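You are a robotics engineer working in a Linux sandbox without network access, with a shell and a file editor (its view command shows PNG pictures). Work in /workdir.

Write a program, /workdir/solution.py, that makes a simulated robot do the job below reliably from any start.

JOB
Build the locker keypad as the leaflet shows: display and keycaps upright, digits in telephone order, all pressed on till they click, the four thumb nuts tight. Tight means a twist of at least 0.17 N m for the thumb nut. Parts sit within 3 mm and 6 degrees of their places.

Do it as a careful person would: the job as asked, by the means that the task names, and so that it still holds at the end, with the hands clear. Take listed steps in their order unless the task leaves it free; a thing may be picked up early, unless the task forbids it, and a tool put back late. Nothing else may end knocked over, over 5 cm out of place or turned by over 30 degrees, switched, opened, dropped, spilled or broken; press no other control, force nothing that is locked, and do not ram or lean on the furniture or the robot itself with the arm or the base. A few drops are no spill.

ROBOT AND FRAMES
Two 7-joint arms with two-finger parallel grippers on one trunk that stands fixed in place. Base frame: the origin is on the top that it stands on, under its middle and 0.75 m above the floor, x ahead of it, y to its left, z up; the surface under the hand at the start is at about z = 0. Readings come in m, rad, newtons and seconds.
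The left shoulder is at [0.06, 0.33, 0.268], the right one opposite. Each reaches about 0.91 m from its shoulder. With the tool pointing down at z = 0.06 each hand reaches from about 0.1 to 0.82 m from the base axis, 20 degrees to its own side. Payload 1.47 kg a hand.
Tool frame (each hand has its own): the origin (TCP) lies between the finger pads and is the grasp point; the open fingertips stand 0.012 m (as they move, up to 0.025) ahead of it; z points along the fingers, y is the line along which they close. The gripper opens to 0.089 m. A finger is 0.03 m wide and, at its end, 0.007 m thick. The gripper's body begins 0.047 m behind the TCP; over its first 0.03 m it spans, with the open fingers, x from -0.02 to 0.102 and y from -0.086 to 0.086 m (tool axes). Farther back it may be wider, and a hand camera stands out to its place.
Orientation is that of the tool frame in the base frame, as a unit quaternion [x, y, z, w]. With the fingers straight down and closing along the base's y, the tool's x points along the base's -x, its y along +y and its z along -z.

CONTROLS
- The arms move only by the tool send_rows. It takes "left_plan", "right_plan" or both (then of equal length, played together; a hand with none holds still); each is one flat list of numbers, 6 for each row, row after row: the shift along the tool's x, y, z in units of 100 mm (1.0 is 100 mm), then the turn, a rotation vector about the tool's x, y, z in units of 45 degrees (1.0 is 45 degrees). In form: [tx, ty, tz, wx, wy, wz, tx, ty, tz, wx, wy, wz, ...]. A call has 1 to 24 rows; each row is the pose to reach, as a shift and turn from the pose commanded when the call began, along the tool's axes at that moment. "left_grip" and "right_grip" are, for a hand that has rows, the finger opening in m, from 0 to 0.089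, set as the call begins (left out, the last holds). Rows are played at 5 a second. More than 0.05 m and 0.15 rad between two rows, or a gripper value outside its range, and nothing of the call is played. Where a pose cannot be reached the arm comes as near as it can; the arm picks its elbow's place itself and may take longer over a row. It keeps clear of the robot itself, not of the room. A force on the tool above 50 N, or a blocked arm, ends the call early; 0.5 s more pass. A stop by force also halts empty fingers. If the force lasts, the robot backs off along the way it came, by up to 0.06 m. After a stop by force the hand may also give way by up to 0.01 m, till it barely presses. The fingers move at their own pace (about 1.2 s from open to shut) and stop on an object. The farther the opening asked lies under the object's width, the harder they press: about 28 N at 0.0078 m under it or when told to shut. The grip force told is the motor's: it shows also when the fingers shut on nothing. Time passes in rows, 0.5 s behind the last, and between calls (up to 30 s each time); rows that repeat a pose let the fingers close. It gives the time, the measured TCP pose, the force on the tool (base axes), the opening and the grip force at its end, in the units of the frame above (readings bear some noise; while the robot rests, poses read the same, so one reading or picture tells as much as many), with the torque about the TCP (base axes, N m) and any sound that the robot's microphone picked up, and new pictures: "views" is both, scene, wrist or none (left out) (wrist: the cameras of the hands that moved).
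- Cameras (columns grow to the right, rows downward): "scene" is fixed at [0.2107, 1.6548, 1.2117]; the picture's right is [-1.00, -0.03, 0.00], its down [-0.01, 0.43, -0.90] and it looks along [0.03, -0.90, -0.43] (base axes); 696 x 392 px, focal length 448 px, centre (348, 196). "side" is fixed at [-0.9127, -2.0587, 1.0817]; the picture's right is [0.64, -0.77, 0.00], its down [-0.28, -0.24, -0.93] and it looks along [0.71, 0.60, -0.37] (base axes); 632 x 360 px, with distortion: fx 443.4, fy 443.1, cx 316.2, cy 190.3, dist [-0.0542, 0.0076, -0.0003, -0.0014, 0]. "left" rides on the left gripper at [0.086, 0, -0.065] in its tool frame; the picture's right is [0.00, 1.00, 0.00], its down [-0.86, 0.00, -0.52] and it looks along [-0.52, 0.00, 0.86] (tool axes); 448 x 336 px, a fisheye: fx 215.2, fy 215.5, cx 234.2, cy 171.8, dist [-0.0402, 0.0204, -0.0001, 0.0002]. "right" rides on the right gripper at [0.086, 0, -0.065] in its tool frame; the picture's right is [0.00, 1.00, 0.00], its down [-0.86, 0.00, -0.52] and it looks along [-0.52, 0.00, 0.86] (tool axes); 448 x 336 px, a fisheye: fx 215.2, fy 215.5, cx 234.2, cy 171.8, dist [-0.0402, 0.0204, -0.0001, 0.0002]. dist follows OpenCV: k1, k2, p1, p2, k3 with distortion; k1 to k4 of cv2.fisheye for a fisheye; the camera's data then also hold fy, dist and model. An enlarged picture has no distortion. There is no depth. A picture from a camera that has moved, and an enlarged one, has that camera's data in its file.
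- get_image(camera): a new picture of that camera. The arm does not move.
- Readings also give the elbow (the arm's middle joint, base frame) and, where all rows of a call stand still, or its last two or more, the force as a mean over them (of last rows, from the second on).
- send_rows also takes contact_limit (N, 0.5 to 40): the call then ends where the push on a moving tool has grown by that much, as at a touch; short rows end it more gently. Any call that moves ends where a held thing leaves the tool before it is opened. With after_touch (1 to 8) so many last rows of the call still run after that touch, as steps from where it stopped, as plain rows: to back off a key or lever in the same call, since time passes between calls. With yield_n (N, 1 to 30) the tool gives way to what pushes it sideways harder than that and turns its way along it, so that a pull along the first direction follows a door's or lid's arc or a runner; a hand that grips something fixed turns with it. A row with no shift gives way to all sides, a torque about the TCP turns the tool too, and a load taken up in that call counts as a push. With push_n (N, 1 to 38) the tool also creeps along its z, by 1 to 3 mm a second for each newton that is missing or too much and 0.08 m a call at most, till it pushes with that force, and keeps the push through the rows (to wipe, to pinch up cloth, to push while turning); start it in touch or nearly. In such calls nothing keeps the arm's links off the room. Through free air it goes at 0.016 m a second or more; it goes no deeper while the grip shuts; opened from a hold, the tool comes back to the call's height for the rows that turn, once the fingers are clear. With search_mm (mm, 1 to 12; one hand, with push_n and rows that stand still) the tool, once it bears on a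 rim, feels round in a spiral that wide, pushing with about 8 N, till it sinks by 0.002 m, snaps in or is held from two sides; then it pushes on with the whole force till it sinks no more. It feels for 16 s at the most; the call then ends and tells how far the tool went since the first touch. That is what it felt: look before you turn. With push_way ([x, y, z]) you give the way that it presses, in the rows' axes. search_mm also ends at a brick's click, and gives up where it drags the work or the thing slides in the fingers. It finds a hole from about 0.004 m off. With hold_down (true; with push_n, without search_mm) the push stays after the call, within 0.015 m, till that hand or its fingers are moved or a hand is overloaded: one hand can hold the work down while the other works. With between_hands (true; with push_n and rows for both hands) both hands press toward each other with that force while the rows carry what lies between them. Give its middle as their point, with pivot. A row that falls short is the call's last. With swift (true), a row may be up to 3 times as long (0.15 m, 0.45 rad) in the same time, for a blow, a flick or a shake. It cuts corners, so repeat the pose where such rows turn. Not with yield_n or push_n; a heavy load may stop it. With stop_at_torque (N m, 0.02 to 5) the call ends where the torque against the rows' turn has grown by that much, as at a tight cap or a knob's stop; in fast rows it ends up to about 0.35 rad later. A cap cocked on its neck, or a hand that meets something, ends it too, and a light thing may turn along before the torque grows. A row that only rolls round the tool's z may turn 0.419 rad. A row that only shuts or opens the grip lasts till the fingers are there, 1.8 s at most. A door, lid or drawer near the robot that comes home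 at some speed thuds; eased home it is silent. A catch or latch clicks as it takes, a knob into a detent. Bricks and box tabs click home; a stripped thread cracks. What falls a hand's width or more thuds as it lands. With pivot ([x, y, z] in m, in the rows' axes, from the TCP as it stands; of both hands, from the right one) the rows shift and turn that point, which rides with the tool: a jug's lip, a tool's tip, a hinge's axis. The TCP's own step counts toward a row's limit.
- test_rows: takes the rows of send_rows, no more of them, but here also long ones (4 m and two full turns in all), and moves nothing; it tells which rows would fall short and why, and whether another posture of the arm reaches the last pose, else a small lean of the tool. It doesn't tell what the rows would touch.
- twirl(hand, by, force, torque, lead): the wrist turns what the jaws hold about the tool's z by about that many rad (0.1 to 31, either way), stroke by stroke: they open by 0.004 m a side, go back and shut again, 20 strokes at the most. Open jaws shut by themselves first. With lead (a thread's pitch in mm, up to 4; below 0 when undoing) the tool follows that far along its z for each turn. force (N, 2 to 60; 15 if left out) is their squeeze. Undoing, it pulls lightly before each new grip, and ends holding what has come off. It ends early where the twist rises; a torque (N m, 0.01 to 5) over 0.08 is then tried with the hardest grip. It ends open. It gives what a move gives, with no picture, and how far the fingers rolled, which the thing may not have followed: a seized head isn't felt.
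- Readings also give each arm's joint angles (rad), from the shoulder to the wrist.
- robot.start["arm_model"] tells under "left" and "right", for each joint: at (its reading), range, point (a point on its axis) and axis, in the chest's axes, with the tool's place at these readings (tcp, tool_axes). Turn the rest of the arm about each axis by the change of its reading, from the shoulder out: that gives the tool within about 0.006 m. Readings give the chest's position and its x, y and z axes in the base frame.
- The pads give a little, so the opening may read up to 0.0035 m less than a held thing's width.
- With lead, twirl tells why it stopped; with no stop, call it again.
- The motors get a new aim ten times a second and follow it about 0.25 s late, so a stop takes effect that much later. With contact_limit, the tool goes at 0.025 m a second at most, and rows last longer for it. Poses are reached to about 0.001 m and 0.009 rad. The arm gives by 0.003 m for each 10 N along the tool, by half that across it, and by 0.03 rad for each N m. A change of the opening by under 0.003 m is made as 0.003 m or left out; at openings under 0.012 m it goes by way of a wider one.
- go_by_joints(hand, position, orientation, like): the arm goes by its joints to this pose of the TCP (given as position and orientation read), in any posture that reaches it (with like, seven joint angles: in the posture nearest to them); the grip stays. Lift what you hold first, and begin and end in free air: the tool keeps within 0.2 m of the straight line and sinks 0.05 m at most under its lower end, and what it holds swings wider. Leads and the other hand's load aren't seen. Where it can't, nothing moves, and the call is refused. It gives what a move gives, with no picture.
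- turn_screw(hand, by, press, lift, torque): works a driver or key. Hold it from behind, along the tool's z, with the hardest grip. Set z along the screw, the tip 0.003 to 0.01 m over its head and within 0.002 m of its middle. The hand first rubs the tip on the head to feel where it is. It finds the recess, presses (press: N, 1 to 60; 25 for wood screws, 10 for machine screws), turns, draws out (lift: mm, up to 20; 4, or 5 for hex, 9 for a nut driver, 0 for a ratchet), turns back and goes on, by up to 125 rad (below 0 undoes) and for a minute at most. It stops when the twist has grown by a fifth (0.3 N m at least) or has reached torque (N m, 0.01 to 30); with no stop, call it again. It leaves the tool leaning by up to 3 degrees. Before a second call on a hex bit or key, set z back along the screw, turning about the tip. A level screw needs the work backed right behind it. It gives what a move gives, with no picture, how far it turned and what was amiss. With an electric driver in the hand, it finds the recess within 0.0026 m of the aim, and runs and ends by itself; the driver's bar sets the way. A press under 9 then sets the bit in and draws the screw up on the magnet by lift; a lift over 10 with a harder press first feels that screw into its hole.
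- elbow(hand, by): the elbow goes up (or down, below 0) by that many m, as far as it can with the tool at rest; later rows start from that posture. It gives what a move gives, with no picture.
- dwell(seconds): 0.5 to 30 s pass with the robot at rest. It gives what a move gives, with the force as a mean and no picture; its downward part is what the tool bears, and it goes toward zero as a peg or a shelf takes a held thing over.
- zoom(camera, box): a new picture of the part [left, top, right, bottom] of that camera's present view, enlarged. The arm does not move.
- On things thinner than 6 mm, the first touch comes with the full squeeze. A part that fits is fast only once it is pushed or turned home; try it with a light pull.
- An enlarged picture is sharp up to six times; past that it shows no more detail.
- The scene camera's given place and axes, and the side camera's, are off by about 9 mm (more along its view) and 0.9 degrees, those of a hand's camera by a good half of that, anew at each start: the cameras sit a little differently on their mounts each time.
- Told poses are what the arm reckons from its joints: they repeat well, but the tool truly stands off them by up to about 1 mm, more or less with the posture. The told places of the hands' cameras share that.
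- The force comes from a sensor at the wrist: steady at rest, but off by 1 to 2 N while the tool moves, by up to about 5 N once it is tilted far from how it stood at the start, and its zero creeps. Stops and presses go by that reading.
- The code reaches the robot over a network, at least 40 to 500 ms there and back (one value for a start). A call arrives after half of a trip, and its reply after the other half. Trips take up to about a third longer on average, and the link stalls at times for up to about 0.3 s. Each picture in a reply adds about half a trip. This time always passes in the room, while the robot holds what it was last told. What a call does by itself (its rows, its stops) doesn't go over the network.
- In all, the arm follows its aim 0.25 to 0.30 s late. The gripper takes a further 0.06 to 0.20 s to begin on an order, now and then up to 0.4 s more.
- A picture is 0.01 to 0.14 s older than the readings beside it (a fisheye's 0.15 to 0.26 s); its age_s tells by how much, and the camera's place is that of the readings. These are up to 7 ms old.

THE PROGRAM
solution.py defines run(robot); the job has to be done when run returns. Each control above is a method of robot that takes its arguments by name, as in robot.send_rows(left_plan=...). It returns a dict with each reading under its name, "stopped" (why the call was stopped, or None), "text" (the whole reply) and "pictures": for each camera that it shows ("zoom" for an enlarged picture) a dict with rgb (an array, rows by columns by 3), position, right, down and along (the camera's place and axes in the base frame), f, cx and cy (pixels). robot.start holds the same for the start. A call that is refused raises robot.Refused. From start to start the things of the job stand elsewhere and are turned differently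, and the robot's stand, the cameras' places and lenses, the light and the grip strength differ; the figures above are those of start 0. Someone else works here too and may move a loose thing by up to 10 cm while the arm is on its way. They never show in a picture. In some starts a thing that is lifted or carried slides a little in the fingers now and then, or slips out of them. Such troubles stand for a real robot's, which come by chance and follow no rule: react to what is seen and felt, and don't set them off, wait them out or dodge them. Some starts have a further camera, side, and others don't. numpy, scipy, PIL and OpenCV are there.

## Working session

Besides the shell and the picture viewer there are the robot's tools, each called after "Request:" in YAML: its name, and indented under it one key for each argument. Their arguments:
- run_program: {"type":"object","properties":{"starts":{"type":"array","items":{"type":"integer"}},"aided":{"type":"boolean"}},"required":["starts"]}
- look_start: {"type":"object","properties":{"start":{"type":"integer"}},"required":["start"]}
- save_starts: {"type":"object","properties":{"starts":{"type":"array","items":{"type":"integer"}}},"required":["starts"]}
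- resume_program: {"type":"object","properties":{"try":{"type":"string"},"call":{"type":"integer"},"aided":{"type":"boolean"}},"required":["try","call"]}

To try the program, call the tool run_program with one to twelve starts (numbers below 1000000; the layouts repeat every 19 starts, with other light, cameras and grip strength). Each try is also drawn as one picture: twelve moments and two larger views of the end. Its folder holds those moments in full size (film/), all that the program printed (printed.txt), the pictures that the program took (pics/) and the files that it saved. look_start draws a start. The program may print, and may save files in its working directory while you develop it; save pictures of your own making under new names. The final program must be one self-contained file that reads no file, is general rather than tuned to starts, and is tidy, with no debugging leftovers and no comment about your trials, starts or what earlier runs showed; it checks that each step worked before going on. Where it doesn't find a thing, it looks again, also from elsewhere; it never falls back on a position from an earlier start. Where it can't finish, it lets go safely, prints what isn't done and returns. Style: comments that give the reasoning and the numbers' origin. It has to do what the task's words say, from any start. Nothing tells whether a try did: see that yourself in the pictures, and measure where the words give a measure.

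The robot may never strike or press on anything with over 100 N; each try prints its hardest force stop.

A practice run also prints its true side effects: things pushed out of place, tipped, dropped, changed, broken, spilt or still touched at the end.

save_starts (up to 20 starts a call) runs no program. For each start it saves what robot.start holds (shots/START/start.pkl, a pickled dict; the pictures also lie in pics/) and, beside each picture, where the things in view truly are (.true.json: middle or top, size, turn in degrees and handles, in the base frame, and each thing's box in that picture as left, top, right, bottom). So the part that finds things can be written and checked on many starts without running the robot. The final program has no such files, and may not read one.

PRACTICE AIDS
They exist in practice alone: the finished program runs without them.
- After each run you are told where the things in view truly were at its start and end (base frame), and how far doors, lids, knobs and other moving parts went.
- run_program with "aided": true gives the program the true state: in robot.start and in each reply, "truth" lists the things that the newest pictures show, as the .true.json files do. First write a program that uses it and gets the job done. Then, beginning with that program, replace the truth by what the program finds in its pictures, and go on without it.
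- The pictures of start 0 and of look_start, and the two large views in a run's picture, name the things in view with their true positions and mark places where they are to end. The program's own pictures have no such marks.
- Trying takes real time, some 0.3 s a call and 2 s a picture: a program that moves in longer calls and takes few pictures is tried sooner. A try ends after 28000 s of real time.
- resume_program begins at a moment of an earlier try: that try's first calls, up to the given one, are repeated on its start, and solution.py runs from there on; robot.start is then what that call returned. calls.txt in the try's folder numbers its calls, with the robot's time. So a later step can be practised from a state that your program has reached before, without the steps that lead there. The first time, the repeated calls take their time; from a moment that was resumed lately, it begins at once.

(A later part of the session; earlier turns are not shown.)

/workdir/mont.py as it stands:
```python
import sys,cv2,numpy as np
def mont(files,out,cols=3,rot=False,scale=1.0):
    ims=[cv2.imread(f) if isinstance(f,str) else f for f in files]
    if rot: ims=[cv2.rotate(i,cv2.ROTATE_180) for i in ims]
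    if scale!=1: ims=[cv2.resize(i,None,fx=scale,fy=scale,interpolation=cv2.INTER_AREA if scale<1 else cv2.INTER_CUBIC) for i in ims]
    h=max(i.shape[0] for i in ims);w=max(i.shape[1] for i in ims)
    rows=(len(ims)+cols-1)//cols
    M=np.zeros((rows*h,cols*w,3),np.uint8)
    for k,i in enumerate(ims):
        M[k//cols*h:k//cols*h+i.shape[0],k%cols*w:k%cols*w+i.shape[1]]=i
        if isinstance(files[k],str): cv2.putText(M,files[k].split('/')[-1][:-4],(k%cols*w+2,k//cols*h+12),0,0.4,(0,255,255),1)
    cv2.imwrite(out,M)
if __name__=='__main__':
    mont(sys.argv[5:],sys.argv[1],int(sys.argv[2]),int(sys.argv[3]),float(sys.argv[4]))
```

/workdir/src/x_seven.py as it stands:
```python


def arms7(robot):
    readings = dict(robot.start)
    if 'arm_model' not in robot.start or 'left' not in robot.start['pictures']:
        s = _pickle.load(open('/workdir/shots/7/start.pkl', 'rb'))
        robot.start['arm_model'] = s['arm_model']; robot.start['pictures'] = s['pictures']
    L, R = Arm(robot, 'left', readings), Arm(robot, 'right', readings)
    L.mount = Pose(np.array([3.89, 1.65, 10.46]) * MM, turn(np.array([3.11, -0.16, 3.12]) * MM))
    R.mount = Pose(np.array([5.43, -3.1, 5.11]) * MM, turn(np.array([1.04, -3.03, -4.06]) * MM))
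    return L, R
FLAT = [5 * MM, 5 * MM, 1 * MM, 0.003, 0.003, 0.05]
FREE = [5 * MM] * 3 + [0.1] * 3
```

Request:
run_program:
  starts: [16]

```text
start 16: the program ran to its end; ended at 74 s after 29 calls; force stops 0; side effects: keypad nut1 is still touched; picture: runs/026_start16/film.png
truly, at the start (base frame, m): grey keypad housing middle [0.37, 0.18, 0.032], turned -90.0 degrees; green circuit board middle [0.36, -0.01, 0.025], turned -90.0 degrees; front plate middle [0.37, 0.415, 0.035], turned -90.0 degrees; display middle [0.485, 0.583, 0.021], turned 9.0 degrees; thumb nut middle [0.183, 0.516, 0.008], turned 128.0 degrees; thumb nut middle [0.208, 0.666, 0.008], turned 0.0 degrees; thumb nut middle [0.167, 0.446, 0.008], turned 55.0 degrees; thumb nut middle [0.267, 0.644, 0.008], turned -84.0 degrees; one keycap middle [0.444, -0.168, 0.02], turned -156.0 degrees; two keycap middle [0.235, -0.156, 0.02], turned 89.0 degrees; three keycap middle [0.559, -0.194, 0.02], turned -6.0 degrees; four keycap middle [0.169, -0.264, 0.008], turned -81.0 degrees; five keycap middle [0.404, -0.223, 0.02], turned 56.0 degrees; six keycap middle [0.186, -0.065, 0.015], turned 167.0 degrees; seven keycap middle [0.344, -0.181, 0.02], turned 32.0 degrees; eight keycap middle [0.534, -0.142, 0.02], turned -116.0 degrees
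truly, at the end (base frame, m): grey keypad housing middle [0.37, 0.18, 0.032], turned -90.0 degrees; green circuit board middle [0.36, -0.01, 0.025], turned -90.0 degrees; front plate middle [0.37, 0.415, 0.035], turned -90.0 degrees; display middle [0.485, 0.583, 0.021], turned 9.0 degrees; thumb nut middle [0.183, 0.516, 0.008], turned 128.0 degrees; thumb nut middle [0.225, 0.245, 0.05], turned -35.0 degrees; thumb nut middle [0.167, 0.446, 0.008], turned 55.0 degrees; thumb nut middle [0.267, 0.644, 0.008], turned -84.0 degrees; one keycap middle [0.444, -0.168, 0.02], turned -156.0 degrees; two keycap middle [0.235, -0.156, 0.02], turned 89.0 degrees; three keycap middle [0.559, -0.194, 0.02], turned -6.0 degrees; four keycap middle [0.169, -0.264, 0.008], turned -81.0 degrees; five keycap middle [0.404, -0.223, 0.02], turned 56.0 degrees; six keycap middle [0.186, -0.065, 0.015], turned 167.0 degrees; seven keycap middle [0.344, -0.181, 0.02], turned 32.0 degrees; eight keycap middle [0.534, -0.142, 0.02], turned -116.0 degrees
down t 15.6 left [208.1 666.   31.7] F [0.4, -0.3, -0.1] M [0.04, 0.06, 0.01] open 0.0396 gf 0.1  
grip t 17.1 left [208.1 666.   31.8] F [0.39, -0.37, 0.08] M [0.02, -0.03, 0.01] open 0.0248 gf 28.4  
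rel (0.36 -0.27 18.10 | yaw -0.10 lean 0.10 -0.21)
down t 32.9 left [225.6 246.4  70.2] F [0.1, 0.5, 0.4] M [0.09, 0.0, 0.0] open 0.0248 gf 28.0 STOP stopped in row 21 (left hand): the force on the tool changed by as much as was asked; the  
rel (0.59 0.44 -2.10 | yaw -0.10 lean 0.15 -0.31)
fwd0 t 36.2 left [225.6 246.3  70.1] F [0.5, 2.2, 0.3] M [0.11, 0.06, 0.0] open 0.0248 gf 17.2  
fwd1 t 43.7 left [225.9 246.2  69.6] F [1.3, 2.8, 0.3] M [0.07, 0.01, 0.01] open 0.0248 gf 16.0  
fwd2 t 51.1 left [225.9 246.2  69.3] F [1.6, 1.8, 0.1] M [0.01, 0.02, 0.0] open 0.0245 gf 18.1  
fwd3 t 58.8 left [225.9 246.3  69. ] F [1.8, 1.8, -0.3] M [0.07, 0.01, 0.0] open 0.0239 gf 18.2  
fwd4 t 66.5 left [225.8 246.1  68.2] F [1.8, 2.2, -0.2] M [0.05, 0.06, 0.0] open 0.0245 gf 16.9  
grip t 72.1 left [225.5 245.7  67.9] F [0.01, -0.23, -0.13] M [0.02, 0.0, 0.0] open 0.0248 gf 27.0  
pull t 74.0 left [225.  245.7  72.6] F [-0.1, 0.6, -1.1] M [-0.01, -0.01, -0.01] open 0.0248 gf 27.7
```

```bash
cd /workdir; cat runs/025_start7/printed.txt | cut -c1-200 | head -22; python3 mont.py v/a.png 3 0 0.5 runs/026_start16/o*.jpg runs/025_start7/o*tw.jpg
```

```text
down t 332.0 left [321.5 348.9  43.3] F [1.0, 0.4, 0.5] M [-0.06, 0.14, 0.0] open 0.04 gf 0.1  
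grip t 333.6 left [321.6 348.9  43.3] F [0.91, 0.26, 0.67] M [-0.05, 0.13, 0.0] open 0.0248 gf 27.7  
in hand (222.77 51.70 75.00 | yaw -1.02 lean -0.01 -0.25) (222.76 52.19 74.98 | yaw -1.02 lean -0.01 -0.25) 0.47058823529411764
(357.70 -16.61 40.79 | yaw -1.00 lean -0.03 0.01) 0.921875
rel (0.39 -0.49 16.69 | yaw -0.03 lean 0.03 -0.27)
down t 346.2 left [222.8  50.9  82.7] F [1.1, 0.3, 0.5] M [0.0, 0.13, 0.0] open 0.0248 gf 28.1 STOP stopped in row 9 (left hand): the force on the tool changed by as much as was asked; the c 
rel (0.57 -0.70 10.59 | yaw 0.08 lean -0.07 0.20)
   search t 353.2 left [222.9  51.4  76.8] F [0.42, 0.61, 5.29] M [0.01, 0.11, -0.01] open 0.0248 gf 27.8 STOP stopped in row 3 (left hand): it sank and bears again, or is held from two sides; the com
rel (0.79 -0.17 4.69 | yaw -0.03 lean 0.03 -0.27)
fwd0 t 357.0 left [223.2  51.9  76. ] F [1.5, 0.2, -2.0] M [-0.06, 0.07, -0.03] open 0.0244 gf 17.3  
fwd1 t 364.8 left [223.7  51.9  76. ] F [4.7, 3.0, 0.2] M [-0.05, 0.01, 0.03] open 0.0248 gf 15.7  
fwd2 t 373.0 left [223.4  51.7  75.1] F [5.2, 1.8, 0.4] M [-0.01, 0.05, 0.02] open 0.0248 gf 17.8  
fwd3 t 381.6 left [223.4  51.7  75. ] F [5.0, 1.2, 0.0] M [-0.03, 0.03, 0.03] open 0.0237 gf 18.5  
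fwd4 t 390.7 left [222.8  51.7  74.2] F [5.1, 1.2, 0.2] M [-0.07, 0.06, -0.02] open 0.0244 gf 17.2  
fwd5 t 399.5 left [222.6  51.5  74. ] F [2.9, 3.3, 0.6] M [-0.07, 0.03, 0.01] open 0.0244 gf 15.2  
fwd6 t 407.4 left [223.9  51.7  73.4] F [5.4, 1.7, 0.1] M [-0.06, 0.0, 0.02] open 0.0248 gf 16.6  
fwd7 t 415.6 left [223.8  51.7  72.9] F [7.3, 1.2, 0.1] M [0.02, -0.05, 0.03] open 0.0248 gf 18.4  
fwd8 t 424.1 left [223.8  51.7  72.6] F [4.7, 2.2, 0.0] M [-0.06, 0.0, 0.03] open 0.0239 gf 18.6  
fwd9 t 432.4 left [222.5  51.   72.4] F [-0.4, -0.9, 0.2] M [-0.05, 0.09, -0.13] open 0.0237 gf 17.4 STOP stopped in row 12 (left hand): the torque grew by the amount asked; the commanded pose is  
51.43902591024326
regrip t 437.6 left [223.5  51.7  72.8] F [-0.02, 0.58, 0.66] M [-0.02, 0.18, 0.03] open 0.0237 gf 27.7  
yaw -133.1 t 438.9 left [223.5  51.7  72.8] F [0.39, 0.43, 0.39] M [-0.06, 0.12, 0.16] open 0.0237 gf 27.7  
```

View /workdir/v/a.png

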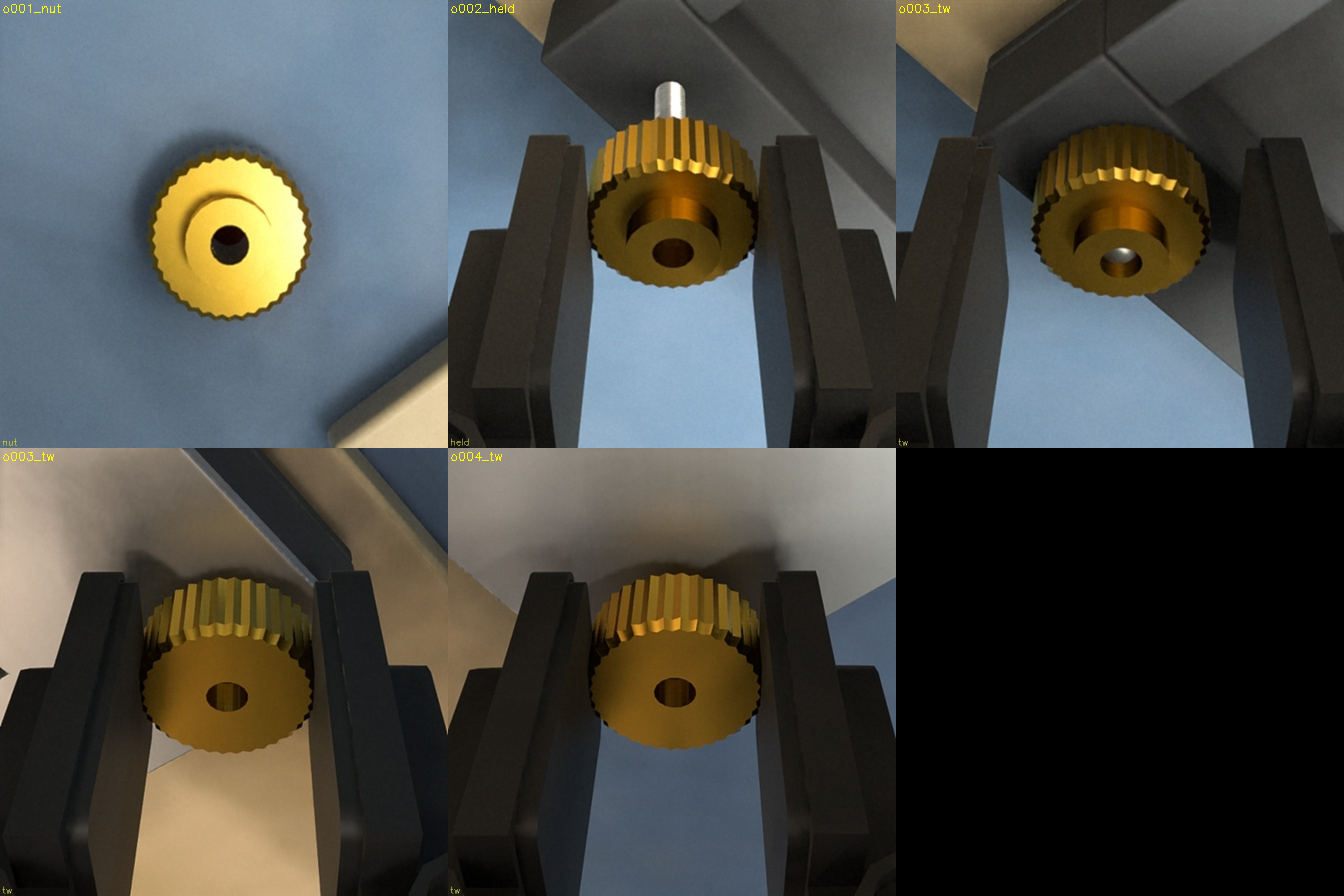

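```bash
cd /workdir; cat mk.sh; cat src/a_base.py src/b_parts.py
```

```text
#!/bin/bash
cd /workdir; cat src/[a-w]_*.py src/x_dbg.py src/x_seven.py ${1:-exp.py} > solution.py; python3 -c "import ast;ast.parse(open('solution.py').read())"
import itertools
import re

import cv2
import numpy as np
from scipy import ndimage
from scipy.optimize import least_squares
from scipy.spatial.transform import Rotation

MM = 1e-3
DEG = np.pi / 180
X, Y, Z = np.eye(3)


class Trouble(Exception):
    """A step has failed in a way that calls for a new look and a new attempt."""


# ---------------------------------------------------------------- geometry

def unit(v):
    return v / np.maximum(np.linalg.norm(v, axis=-1, keepdims=True), 1e-12)


def turn(rotvec):
    return Rotation.from_rotvec(np.asarray(rotvec, float)).as_matrix()


def rotvec(matrix):
    return Rotation.from_matrix(matrix).as_rotvec()


def wrap(angle):
    return (angle + np.pi) % (2 * np.pi) - np.pi


def swing(a, b):
    """The shortest turn that takes the unit vector a to b, as a rotation vector."""
    axis = np.cross(a, b)
    return unit(axis) * np.arctan2(np.linalg.norm(axis), a @ b)


class Pose:
    """A place p and an orientation R; a @ b chains two poses."""

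    def __init__(self, p=(0, 0, 0), R=np.eye(3)):
        self.p, self.R = np.array(p, float), np.array(R, float)

    def __matmul__(self, other):
        return Pose(self.apply(other.p), self.R @ other.R)

    def apply(self, points):
        return np.asarray(points, float) @ self.R.T + self.p

    def inverse(self):
        return Pose(-self.R.T @ self.p, self.R.T)

    def shifted(self, by):
        return Pose(self.p + by, self.R)

    @property
    def yaw(self):
        return np.arctan2(self.R[1, 0] - self.R[0, 1], self.R[0, 0] + self.R[1, 1])

    @property
    def tilt(self):
        return np.arccos(np.clip(self.R[2, 2], -1, 1))


def flat(x, y, z, yaw=0.0):
    return Pose((x, y, z), turn(yaw * Z))


def gap(a, b):
    """Distance and angle between two poses."""
    return np.linalg.norm(a.p - b.p), np.linalg.norm(rotvec(a.R.T @ b.R))


FINGERS_DOWN = np.diag([-1.0, 1.0, -1.0])


def down(yaw, lean=0.0):
    """Tool orientation with the fingers down. At yaw 0 the camera is on the -x side;
    a positive lean turns about the closing line and lowers the camera."""
    return turn(yaw * Z) @ turn(-lean * Y) @ FINGERS_DOWN


def lean_and_yaw(R):
    """Splits a tool orientation into a turn off the vertical and a yaw as in down()."""
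    lean = swing(-Z, R[:, 2])
    return lean, Pose(R=turn(-lean) @ R @ FINGERS_DOWN).yaw


class Box:
    """A solid block, given by two opposite corners in the frame of a pose."""

    def __init__(self, low, high, pose=Pose()):
        self.low, self.high, self.pose = np.minimum(low, high), np.maximum(low, high), pose

    def moved(self, pose):
        return Box(self.low, self.high, pose @ self.pose)

    def distance(self, points):
        """How far the points are from the block; negative inside."""
        q = (points - self.pose.p) @ self.pose.R
        d = np.maximum(self.low - q, q - self.high)
        return np.linalg.norm(np.maximum(d, 0), axis=-1) + np.minimum(d.max(-1), 0)

    def hides(self, points, eye, shrink=0.4 * MM):
        """Which points the block covers as seen from the eye (slab test)."""
        q = (points - self.pose.p) @ self.pose.R
        d = (eye - points) @ self.pose.R
        d = np.where(abs(d) < 1e-9, 1e-9, d)
        a, b = (self.low + shrink - q) / d, (self.high - shrink - q) / d
        enter, leave = np.minimum(a, b).max(-1), np.maximum(a, b).min(-1)
        return (leave > np.maximum(enter, 0)) & (enter < 1)

    def skin(self, step):
        """Points on the block's surface, no more than step apart."""
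        axes = [np.linspace(a, b, int(np.ceil((b - a) / step)) + 1) for a, b in zip(self.low, self.high)]
        q = np.stack(np.meshgrid(*axes), -1).reshape(-1, 3)
        return self.pose.apply(q[(np.isclose(q, self.low) | np.isclose(q, self.high)).any(1)])


def block(x, y, z):
    """A Box from three ranges in mm."""
    low, high = np.array([x, y, z], float).T * MM
    return Box(low, high)


# ---------------------------------------------------------------- the parts
# Sizes are in mm, as measured on the parts with the hand cameras. Each part's x points to
# the top of the keypad, its y to the left and its z out of its face.

def line(a, b, count, margin=0.15):
    """Points along an edge, each with the edge's direction."""
    a, b = np.array(a, float) * MM, np.array(b, float) * MM
    along = np.linspace(margin, 1 - margin, count)[:, None]
    return np.c_[a + along * (b - a), np.tile(unit(b - a), (count, 1))]


def outline(corners, z, step, margin=0.15):
    ends = zip(corners, corners[1:] + corners[:1])
    return np.vstack([line((*a, z), (*b, z), max(2, round(np.hypot(*np.subtract(a, b)) / step)), margin)
                      for a, b in ends])


def rectangle(x, y, z, half_x, half_y, step, margin=0.15):
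    return outline([(x + half_x, y - half_y), (x + half_x, y + half_y),
                    (x - half_x, y + half_y), (x - half_x, y - half_y)], z, step, margin)


def circle(x, y, z, radius, count):
    a = np.arange(count) * 2 * np.pi / count
    return np.c_[np.c_[x + radius * np.cos(a), y + radius * np.sin(a), np.full(count, z)] * MM,
                 -np.sin(a), np.cos(a), np.zeros(count)]


class Shape:
    """What the camera should see of a part: sharp edges, thin bright lines, and the blocks
    that hide them and that the hand has to keep clear of."""

    def __init__(self, name, edges, solids, lines=()):
        self.name, self.solids = name, solids
        self.points = np.vstack([*edges, *lines])
        self.thin = np.arange(len(self.points)) >= sum(map(len, edges))

    def seen_from(self, eye):
        """Edge points and directions in the part's frame, and which are thin lines."""
        shown = ~hidden(self.points[:, :3], eye, self.solids)
        return self.points[shown], self.thin[shown]


def hidden(points, eye, solids):
    covered = np.zeros(points.shape[:-1], bool)
    for solid in solids:
        covered |= solid.hides(points, eye)
    return covered


KEY_ORDER = "123456789C0K"  # K is the green OK key
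KEY_PLACES = [(40 - 44 * row, 44 - 44 * column) for row in range(4) for column in range(3)]
STUD_PLACES = [(137, 66), (137, -66), (-137, 66), (-137, -66)]
CORNERS = [(1, 1), (1, -1), (-1, 1), (-1, -1)]

# The housing's origin is the middle of its underside.
HOUSING = Shape(
    "housing",
    [rectangle(0, 0, 26, 149.7, 84.7, 8, 0.03), rectangle(0, 0, 26, 124, 72, 8, 0.03),
     outline([(22.5, -7.1), (22.5, 7.1), (45, 7.1), (45, 20.3), (67.8, 0), (45, -20.3), (45, -7.1)], 6.3, 2.5),
     *[rectangle(x, 0, 11.7, 4.8, 59.6, 12) for x in (-90, 0, 90)]],
    [block((-150, 150), (72 * s, 85 * s), (0, 26)) for s in (1, -1)]
    + [block((124 * s, 150 * s), (-85, 85), (0, 26)) for s in (1, -1)]
    + [block((-150, 150), (-85, 85), (0, 6)), block((150, 166), (-9, 9), (4, 22))]
    + [block((x - 3, x + 3), (y - 3, y + 3), (26, 41)) for x, y in STUD_PLACES])

# The board's origin is the middle of its upper face.
BOARD = Shape(
    "circuit board",
    [rectangle(0, 0, 0, 120, 68, 7, 0.03), rectangle(102, 0, 7, 3.9, 20, 5),
     *[rectangle(x, y, 23.7, 2.9, 2.9, 3, 0.33) for x, y in KEY_PLACES],
     *[rectangle(x, y, 10, 7.75, 7.75, 7, 0.3) for x, y in KEY_PLACES]],
    [block((-120, 120), (-68, 68), (-2, 0)), block((98, 106), (-20, 20), (0, 7))]
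    + [block((x - 8, x + 8), (y - 8, y + 8), (0, 10)) for x, y in KEY_PLACES]
    + [block((x - 3, x + 3), (y - 3, y + 3), (10, 24)) for x, y in KEY_PLACES],
    [rectangle(94.1, 0, 0, 21.1, 45.9, 8), *[rectangle(x, y, 0, 10.4, 10.4, 7, 0.25) for x, y in KEY_PLACES]])

# The plate's origin is the middle of its upper face; a flange stands on each long side.
PLATE = Shape(
    "front plate",
    [rectangle(0, 0, 0, 149.8, 84.7, 8, 0.03), rectangle(94, 0, 0, 22.7, 47.6, 6),
     *[rectangle(x, y, 0, 9.1, 9.1, 6, 0.25) for x, y in KEY_PLACES],
     *[circle(x, y, 0, 3.3, 8) for x, y in STUD_PLACES]],
    [block((-150, 150), (-85, 85), (-2.5, 0))] + [block((-85, 85), (82.5 * s, 85 * s), (0, 27.5)) for s in (1, -1)])
```

```bash
cd /workdir; cat src/c_vision.py src/d_arm.py src/x_dbg.py src/x_seven.py
```

```text
# ---------------------------------------------------------------- pictures

class View:
    """An enlarged (distortion-free) picture with the camera's corrected pose."""

    def __init__(self, picture, mount, tool, opening):
        self.rgb = picture["rgb"]
        self.image = self.rgb.astype(np.float32)
        self.f = picture["f"]
        self.centre = np.array([picture["cx"], picture["cy"]]) - 0.5  # told from the pixels' corner
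        axes = np.c_[picture["right"], picture["down"], picture["along"]]
        self.told = Pose(picture["position"], Rotation.from_matrix(axes).as_matrix())
        self.camera = self.told @ mount
        self.tool, self.opening = tool, opening
        self.fingers = [solid.moved(tool) for solid in gripper(opening, camera=False)]

    def project(self, points):
        q = (points - self.camera.p) @ self.camera.R
        return self.centre + self.f * q[..., :2] / np.maximum(q[..., 2:], 1e-3)

    def ray(self, pixel):
        return unit(self.camera.R @ np.r_[(pixel - self.centre) / self.f, 1])

    def inside(self, pixels, margin=3):
        return ((pixels > margin) & (pixels < len(self.image) - 1 - margin)).all(-1)

    def sample(self, pixels, image=None):
        pixels = pixels.astype(np.float32)
        return cv2.remap(self.image if image is None else image, pixels[..., 0], pixels[..., 1],
                         cv2.INTER_CUBIC, borderMode=cv2.BORDER_REPLICATE)


def find_edges(view, points, directions, thin, reach):
    """Looks across each expected edge for the real one, up to reach pixels away.
    Gives the found pixels, the edges' normals and their contrast (0 where none was found)."""
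    at = view.project(points)
    along = unit(view.project(points + 0.1 * MM * directions) - at)
    normal = np.c_[-along[:, 1], along[:, 0]]
    steps = np.arange(-reach - 2, reach + 2.01, 0.25)
    across = at[:, None] + steps[:, None] * normal[:, None]
    profile = sum(view.sample(across + side * along[:, None]) for side in (-1.2, 0, 1.2)) / 3
    # Grey levels per pixel: the colour's slope for an edge, the brightness's bend for a line.
    response = 4 * np.linalg.norm(ndimage.gaussian_filter1d(profile, 3, axis=1, order=1), axis=2)
    response[thin] = -32 * ndimage.gaussian_filter1d(profile[thin].mean(2), 3, axis=1, order=2)
    before, here, after = response[:, :-2], response[:, 1:-1], response[:, 2:]
    peaks = (here >= before) & (here > after) & (abs(steps[1:-1]) <= reach) & (here > 2)
    merit = peaks * np.sqrt(abs(here)) * np.exp(-(steps[1:-1] / reach) ** 2)
    best = np.arange(len(at)), merit.argmax(1)
    a, b, c = before[best], here[best], after[best]
    offset = steps[1:-1][best[1]] + np.clip(0.125 * (a - c) / np.minimum(a - 2 * b + c, -1e-6), -0.25, 0.25)
    return at + offset[:, None] * normal, normal, np.where(merit[best] > 0, b, 0)


def visible_edges(shape, pose, view, blockers):
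    """The shape's edge points that this view shows, in the base frame."""
    edges, thin = shape.seen_from(pose.inverse().apply(view.camera.p))
    points, directions = pose.apply(edges[:, :3]), edges[:, 3:] @ pose.R.T
    shown = view.inside(view.project(points)) & ~hidden(points, view.camera.p, [*blockers, *view.fingers])
    return points[shown], directions[shown], thin[shown]


def fit(shape, pose, views, reaches, freedom, axes=np.eye(3), blockers=(), prior=None):
    """Moves a pose till the shape's edges lie on those in the views (Gauss-Newton, with
    the edges sought anew within each of the shrinking reaches, in pixels).

    freedom tells how far (m, rad, along and about the axes) the pose may be off the prior.
    Gives the pose and the share of the visible edge points that were found on their place.
    """
    prior = prior or pose
    stiffness = np.kron(np.eye(2), axes.T) / np.array(freedom)[:, None]
    share = 0.0
    for reach in reaches:
        matches, expected = [], 0
        for view in views:
            points, directions, thin = visible_edges(shape, pose, view, blockers)
            expected += len(points)
            if len(points):
                pixels, normals, contrast = find_edges(view, points, directions, thin, reach)
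                ok = contrast > 0
                matches.append((view, pose.inverse().apply(points[ok]), pixels[ok], normals[ok], contrast[ok]))
        if sum(len(match[1]) for match in matches) < 8:
            return pose, 0.0
        for _ in range(4):
            rows = [stiffness]
            errors = [stiffness @ np.r_[pose.p - prior.p, rotvec(pose.R @ prior.R.T)]]
            on_place = 0
            for view, local, pixels, normals, contrast in matches:
                points = pose.apply(local)
                q = (points - view.camera.p) @ view.camera.R
                error = ((view.project(points) - pixels) * normals).sum(1)
                slope = np.c_[normals, -(normals * q[:, :2]).sum(1) / q[:, 2]] * view.f / q[:, 2:] @ view.camera.R.T
                # Cauchy weights; faint edges count less, and neighbours share their errors.
                weight = 0.5 * np.sqrt(np.minimum(contrast / 10, 1) / (1 + (error / (0.3 * reach)) ** 2))
                rows.append(np.c_[slope, np.cross(points - pose.p, slope)] * weight[:, None])
                errors.append(error * weight)
                on_place += (abs(error) < 0.6 + 0.25 * MM * view.f / q[:, 2]).sum()
            step = np.linalg.lstsq(np.vstack(rows), -np.concatenate(errors), rcond=None)[0]
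            pose = Pose(pose.p + step[:3], turn(step[3:]) @ pose.R)
        share = on_place / max(expected, 20)
    return pose, share


# ---------------------------------------------------------------- the arms

CAMERA = Pose((0.086, 0, -0.065), turn(-np.arctan2(0.5165, 0.8563) * Y) @ turn(90 * DEG * Z))
FULLY_OPEN = 0.089


def tip_length(opening):
    """How far the fingertips stand ahead of the TCP; the linkage draws them back as it opens."""
    return np.interp(opening, [0, 0.028, 0.04, 0.06, 0.089], [0.0248, 0.0246, 0.0237, 0.0206, 0.012])


def gripper(opening, camera=True):
    """The hand as blocks in the tool frame: per side the pad, its backing and two steps of
    the linkage; then the body, and the camera with its bracket and counterweight."""
    h, t = opening / 2 / MM, tip_length(opening) / MM
    solids = [block((-24, 34), (-54, 54), (-150, -46))]
    for s in (1, -1):
        solids += [block((-15, 15), (s * h, s * (h + 7)), (t - 52, t)),
                   block((-9, 9), (s * h, s * (h + 14)), (t - 40, t - 9)),
                   block((-14, 14), (s * h, s * (h + 28)), (t - 56, t - 36)),
                   block((-14, 14), (s * h, s * min(h + 52, 86)), (-80, t - 56))]
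    if camera:
        solids += [block((72, 110), (-16, 16), (-102, -57)), block((-56, 75), (-19, 19), (-132, -77)),
                   block((-42, 42), (-52, 52), (-260, -150))]
    return solids


class Arm:
    """One arm with its camera. All moves are given in the base frame and sent relative to
    the measured pose, so that repeating a move corrects what is left of its error."""

    def __init__(self, robot, name, readings):
        self.robot, self.name, self.readings = robot, name, readings
        self.side = 1 if name == "left" else -1
        chest = Pose(readings["chest position"], np.array(readings["chest axes"]).T)
        self.shoulder = chest.apply(robot.start["arm_model"][name]["point"][0])
        self.lens = robot.start["pictures"][name]
        self.mount = Pose()

    def read(self, what):
        return self.readings[f"{self.name}_{what}"]

    @property
    def pose(self):
        return Pose(self.read("position"), Rotation.from_quat(self.read("orientation")).as_matrix())

    @property
    def opening(self):
        return self.read("opening")

    def call(self, control, **arguments):
        reply = getattr(self.robot, control)(**arguments)
        self.readings.update(reply)
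        return reply

    def rows(self, poses):
        back = self.pose.inverse()
        steps = [back @ pose for pose in poses]
        return [float(v) for step in steps for v in np.r_[step.p / 0.1, rotvec(step.R) / (45 * DEG)]]

    def play(self, poses, grip=None, **options):
        if grip is not None:
            options[f"{self.name}_grip"] = float(grip)
        return self.call("send_rows", **{f"{self.name}_plan": self.rows(poses)}, **options)

    def twist(self, pose):
        """The last joint's angle at this pose with the elbow upright, give or take full turns."""
        offset = pose.p - self.shoulder
        return wrap(self.side * (lean_and_yaw(pose.R)[1] - np.arctan2(offset[1], offset[0])) - np.pi)

    def route(self, goals, stride=0.04, stride_angle=0.13):
        """Rows through the goals: straight lines that bend round the arm's own column, with
        the yaw turning the way that keeps the last joint inside its +-175 degrees."""
        here, poses = self.pose, []
        joint = self.read("joint angles")[6]
        twist = joint + wrap(self.twist(here) - joint)
        for goal in goals:
            # The elbow can swing to lend the joint some 0.3 rad, which spares a full turn.
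            new_twist = twist + wrap(self.twist(goal) - twist)
            if abs(new_twist) > np.pi + 0.3:
                new_twist = wrap(new_twist)
            (lean, yaw), (new_lean, new_yaw) = lean_and_yaw(here.R), lean_and_yaw(goal.R)
            a, b = (here.p - self.shoulder)[:2], (goal.p - self.shoulder)[:2]
            rough = self.side * (new_twist - twist) + np.arctan2(b[1], b[0]) - np.arctan2(a[1], a[0])
            spin = rough + wrap(new_yaw - yaw - rough)
            s = np.linspace(0, 1, 50)
            path = here.p + s[:, None] * (goal.p - here.p)
            offsets = (path - self.shoulder)[:, :2]
            least = np.interp(s, [0, 0.3, 0.7, 1], np.minimum(0.26, np.linalg.norm([a, a, b, b], axis=1)))
            path[:, :2] += unit(offsets) * np.maximum(least - np.linalg.norm(offsets, axis=1), 0)[:, None]
            length = 49 * np.linalg.norm(np.diff(path, axis=0), axis=1).max()
            angle = np.hypot(spin, np.linalg.norm(new_lean - lean)) + 0.5 * abs(spin) * np.linalg.norm(new_lean - lean)
            count = max(1, int(np.ceil(max(length / stride, angle / stride_angle))))
            for f in np.arange(1, count + 1) / count:
                poses.append(Pose([np.interp(f, s, axis) for axis in path.T],
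                                  turn(lean + f * (new_lean - lean)) @ down(yaw + f * spin)))
            here, twist = goal, new_twist
        return poses

    def move(self, *goals, grip=None, stride=0.04, stride_angle=0.13):
        """Goes through the goals in free air."""
        poses = self.route(goals, stride, stride_angle)
        for first in range(0, len(poses), 24):
            reply = self.play(poses[first:first + 24], grip)
            if reply["stopped"]:
                raise Trouble(f"the {self.name} arm was {reply['stopped']}")
            if gap(self.pose, poses[first:first + 24][-1])[0] > 0.012:
                raise Trouble(f"the {self.name} arm fell short of its aim")

    def settle(self, goal):
        """Goes to the goal as exactly as can be. The motors' aim lies on a grid of 1 mm and half
        a degree, so only corrections by whole steps of it have a sure effect."""
        self.move(goal)
        for _ in range(3):
            here = self.pose
            shift = np.round((goal.p - here.p) / MM * 0.9) * MM
            twist = np.round(rotvec(goal.R @ here.R.T) / (0.5 * DEG) * 0.75) * 0.5 * DEG
            if not shift[:2].any() and not twist.any():
                break
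            self.play([Pose(here.p + shift, turn(twist) @ here.R)])

    def grip(self, opening):
        return self.play([self.pose], grip=opening)

    def look(self, target, half):
        """An enlarged picture that spans half (m) to each side of the target."""
        camera = self.pose @ CAMERA @ self.mount
        q = camera.inverse().apply(target)
        off_axis = np.arctan2(np.hypot(*q[:2]), q[2])
        bend = 1 + sum(k * off_axis ** (2 * i + 2) for i, k in enumerate(self.lens["dist"]))
        middle = [self.lens["cx"], self.lens["cy"]] + self.lens["f"] * off_axis * bend * unit(q[:2])
        size = np.array(self.lens["rgb"].shape[1::-1])
        reach = np.clip(self.lens["f"] * np.arctan2(half, np.linalg.norm(q)), 24, size[1] / 2)
        middle = np.clip(middle, reach, size - reach)
        reply = self.robot.zoom(camera=self.name, box=[round(v) for v in np.r_[middle - reach, middle + reach]])
        return View(reply["pictures"]["zoom"], self.mount, self.pose, self.opening)

    def aimed(self, target, distance, yaw, slant, ahead=12 * DEG):
        """The tool pose from which the camera sees the target this far away and slant off the
        vertical. The line of sight runs 12 degrees off the tool's z, midway between the
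        picture's upper edge and the fingers."""
        R = down(yaw, slant - ahead)
        return Pose(target - R @ (distance * np.array([-np.sin(ahead), 0, np.cos(ahead)]) + CAMERA.p), R)


import pickle as _pickle
np.set_printoptions(suppress=True, linewidth=170, precision=2)
def ps(pose):
    lean = np.degrees(swing(Z, pose.R[:, 2]))
    return '(%.2f %.2f %.2f | yaw %.2f lean %.2f %.2f)' % (*(pose.p * 1000), np.degrees(pose.yaw), lean[0], lean[1])
def st(arm, reply, tag=''):
    extra = {k: v for k, v in reply.items() if not k.startswith(('left_', 'right_', 'chest', 'head', 'left j', 'right j', 'stopped in')) and k not in ('t', 'text', 'stopped', 'pictures', 'truth')}
    n = arm.name
    print(tag, 't', reply['t'], n, np.array(reply[n + '_position']) * 1000, 'F', reply.get(n + '_mean force', reply[n + '_wrist_force']), 'M', reply[n + '_moment'], 'open', reply[n + '_opening'], 'gf', reply[n + '_grip_force'], 'STOP ' + reply['stopped'][:90] if reply['stopped'] else '', extra or '')
_n = [0]
def overlay(view, items, tag='', scale=2):
    im = cv2.resize(view.rgb[:, :, ::-1], None, fx=scale, fy=scale, interpolation=cv2.INTER_CUBIC)
    for k, (shape, pose) in enumerate(items):
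        pts = visible_edges(shape, pose, view, ())[0]
        for u in view.project(pts):
            cv2.circle(im, tuple(np.round(((u + .5) * scale - .5) * 16).astype(int)), 18, [(0, 0, 255), (255, 0, 255), (0, 255, 255)][k % 3], -1, cv2.LINE_AA, 4)
    cv2.putText(im, tag, (4, im.shape[0] - 6), 0, 0.6, (0, 255, 255), 1)
    return im
def save(view, items, tag=''):
    _n[0] += 1
    cv2.imwrite('o%03d_%s.jpg' % (_n[0], tag), overlay(view, items, tag))
    dump(view, 'v%03d_%s.pkl' % (_n[0], tag))
def dump(view, name):
    _pickle.dump(dict(rgb=view.rgb, f=view.f, centre=view.centre, told=(view.told.p, view.told.R), camera=(view.camera.p, view.camera.R), tool=(view.tool.p, view.tool.R), opening=view.opening), open(name, 'wb'))
def load(name):
    d = _pickle.load(open(name, 'rb'))
    told, cam = Pose(*d['told']), Pose(*d['camera'])
    pic = dict(rgb=d['rgb'], f=d['f'], cx=d['centre'][0] + .5, cy=d['centre'][1] + .5, position=told.p, right=told.R[:, 0], down=told.R[:, 1], along=told.R[:, 2])
    return View(pic, told.inverse() @ cam, Pose(*d['tool']), d['opening'])


def arms7(robot):
    readings = dict(robot.start)
    if 'arm_model' not in robot.start or 'left' not in robot.start['pictures']:
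        s = _pickle.load(open('/workdir/shots/7/start.pkl', 'rb'))
        robot.start['arm_model'] = s['arm_model']; robot.start['pictures'] = s['pictures']
    L, R = Arm(robot, 'left', readings), Arm(robot, 'right', readings)
    L.mount = Pose(np.array([3.89, 1.65, 10.46]) * MM, turn(np.array([3.11, -0.16, 3.12]) * MM))
    R.mount = Pose(np.array([5.43, -3.1, 5.11]) * MM, turn(np.array([1.04, -3.03, -4.06]) * MM))
    return L, R
FLAT = [5 * MM, 5 * MM, 1 * MM, 0.003, 0.003, 0.05]
FREE = [5 * MM] * 3 + [0.1] * 3
```

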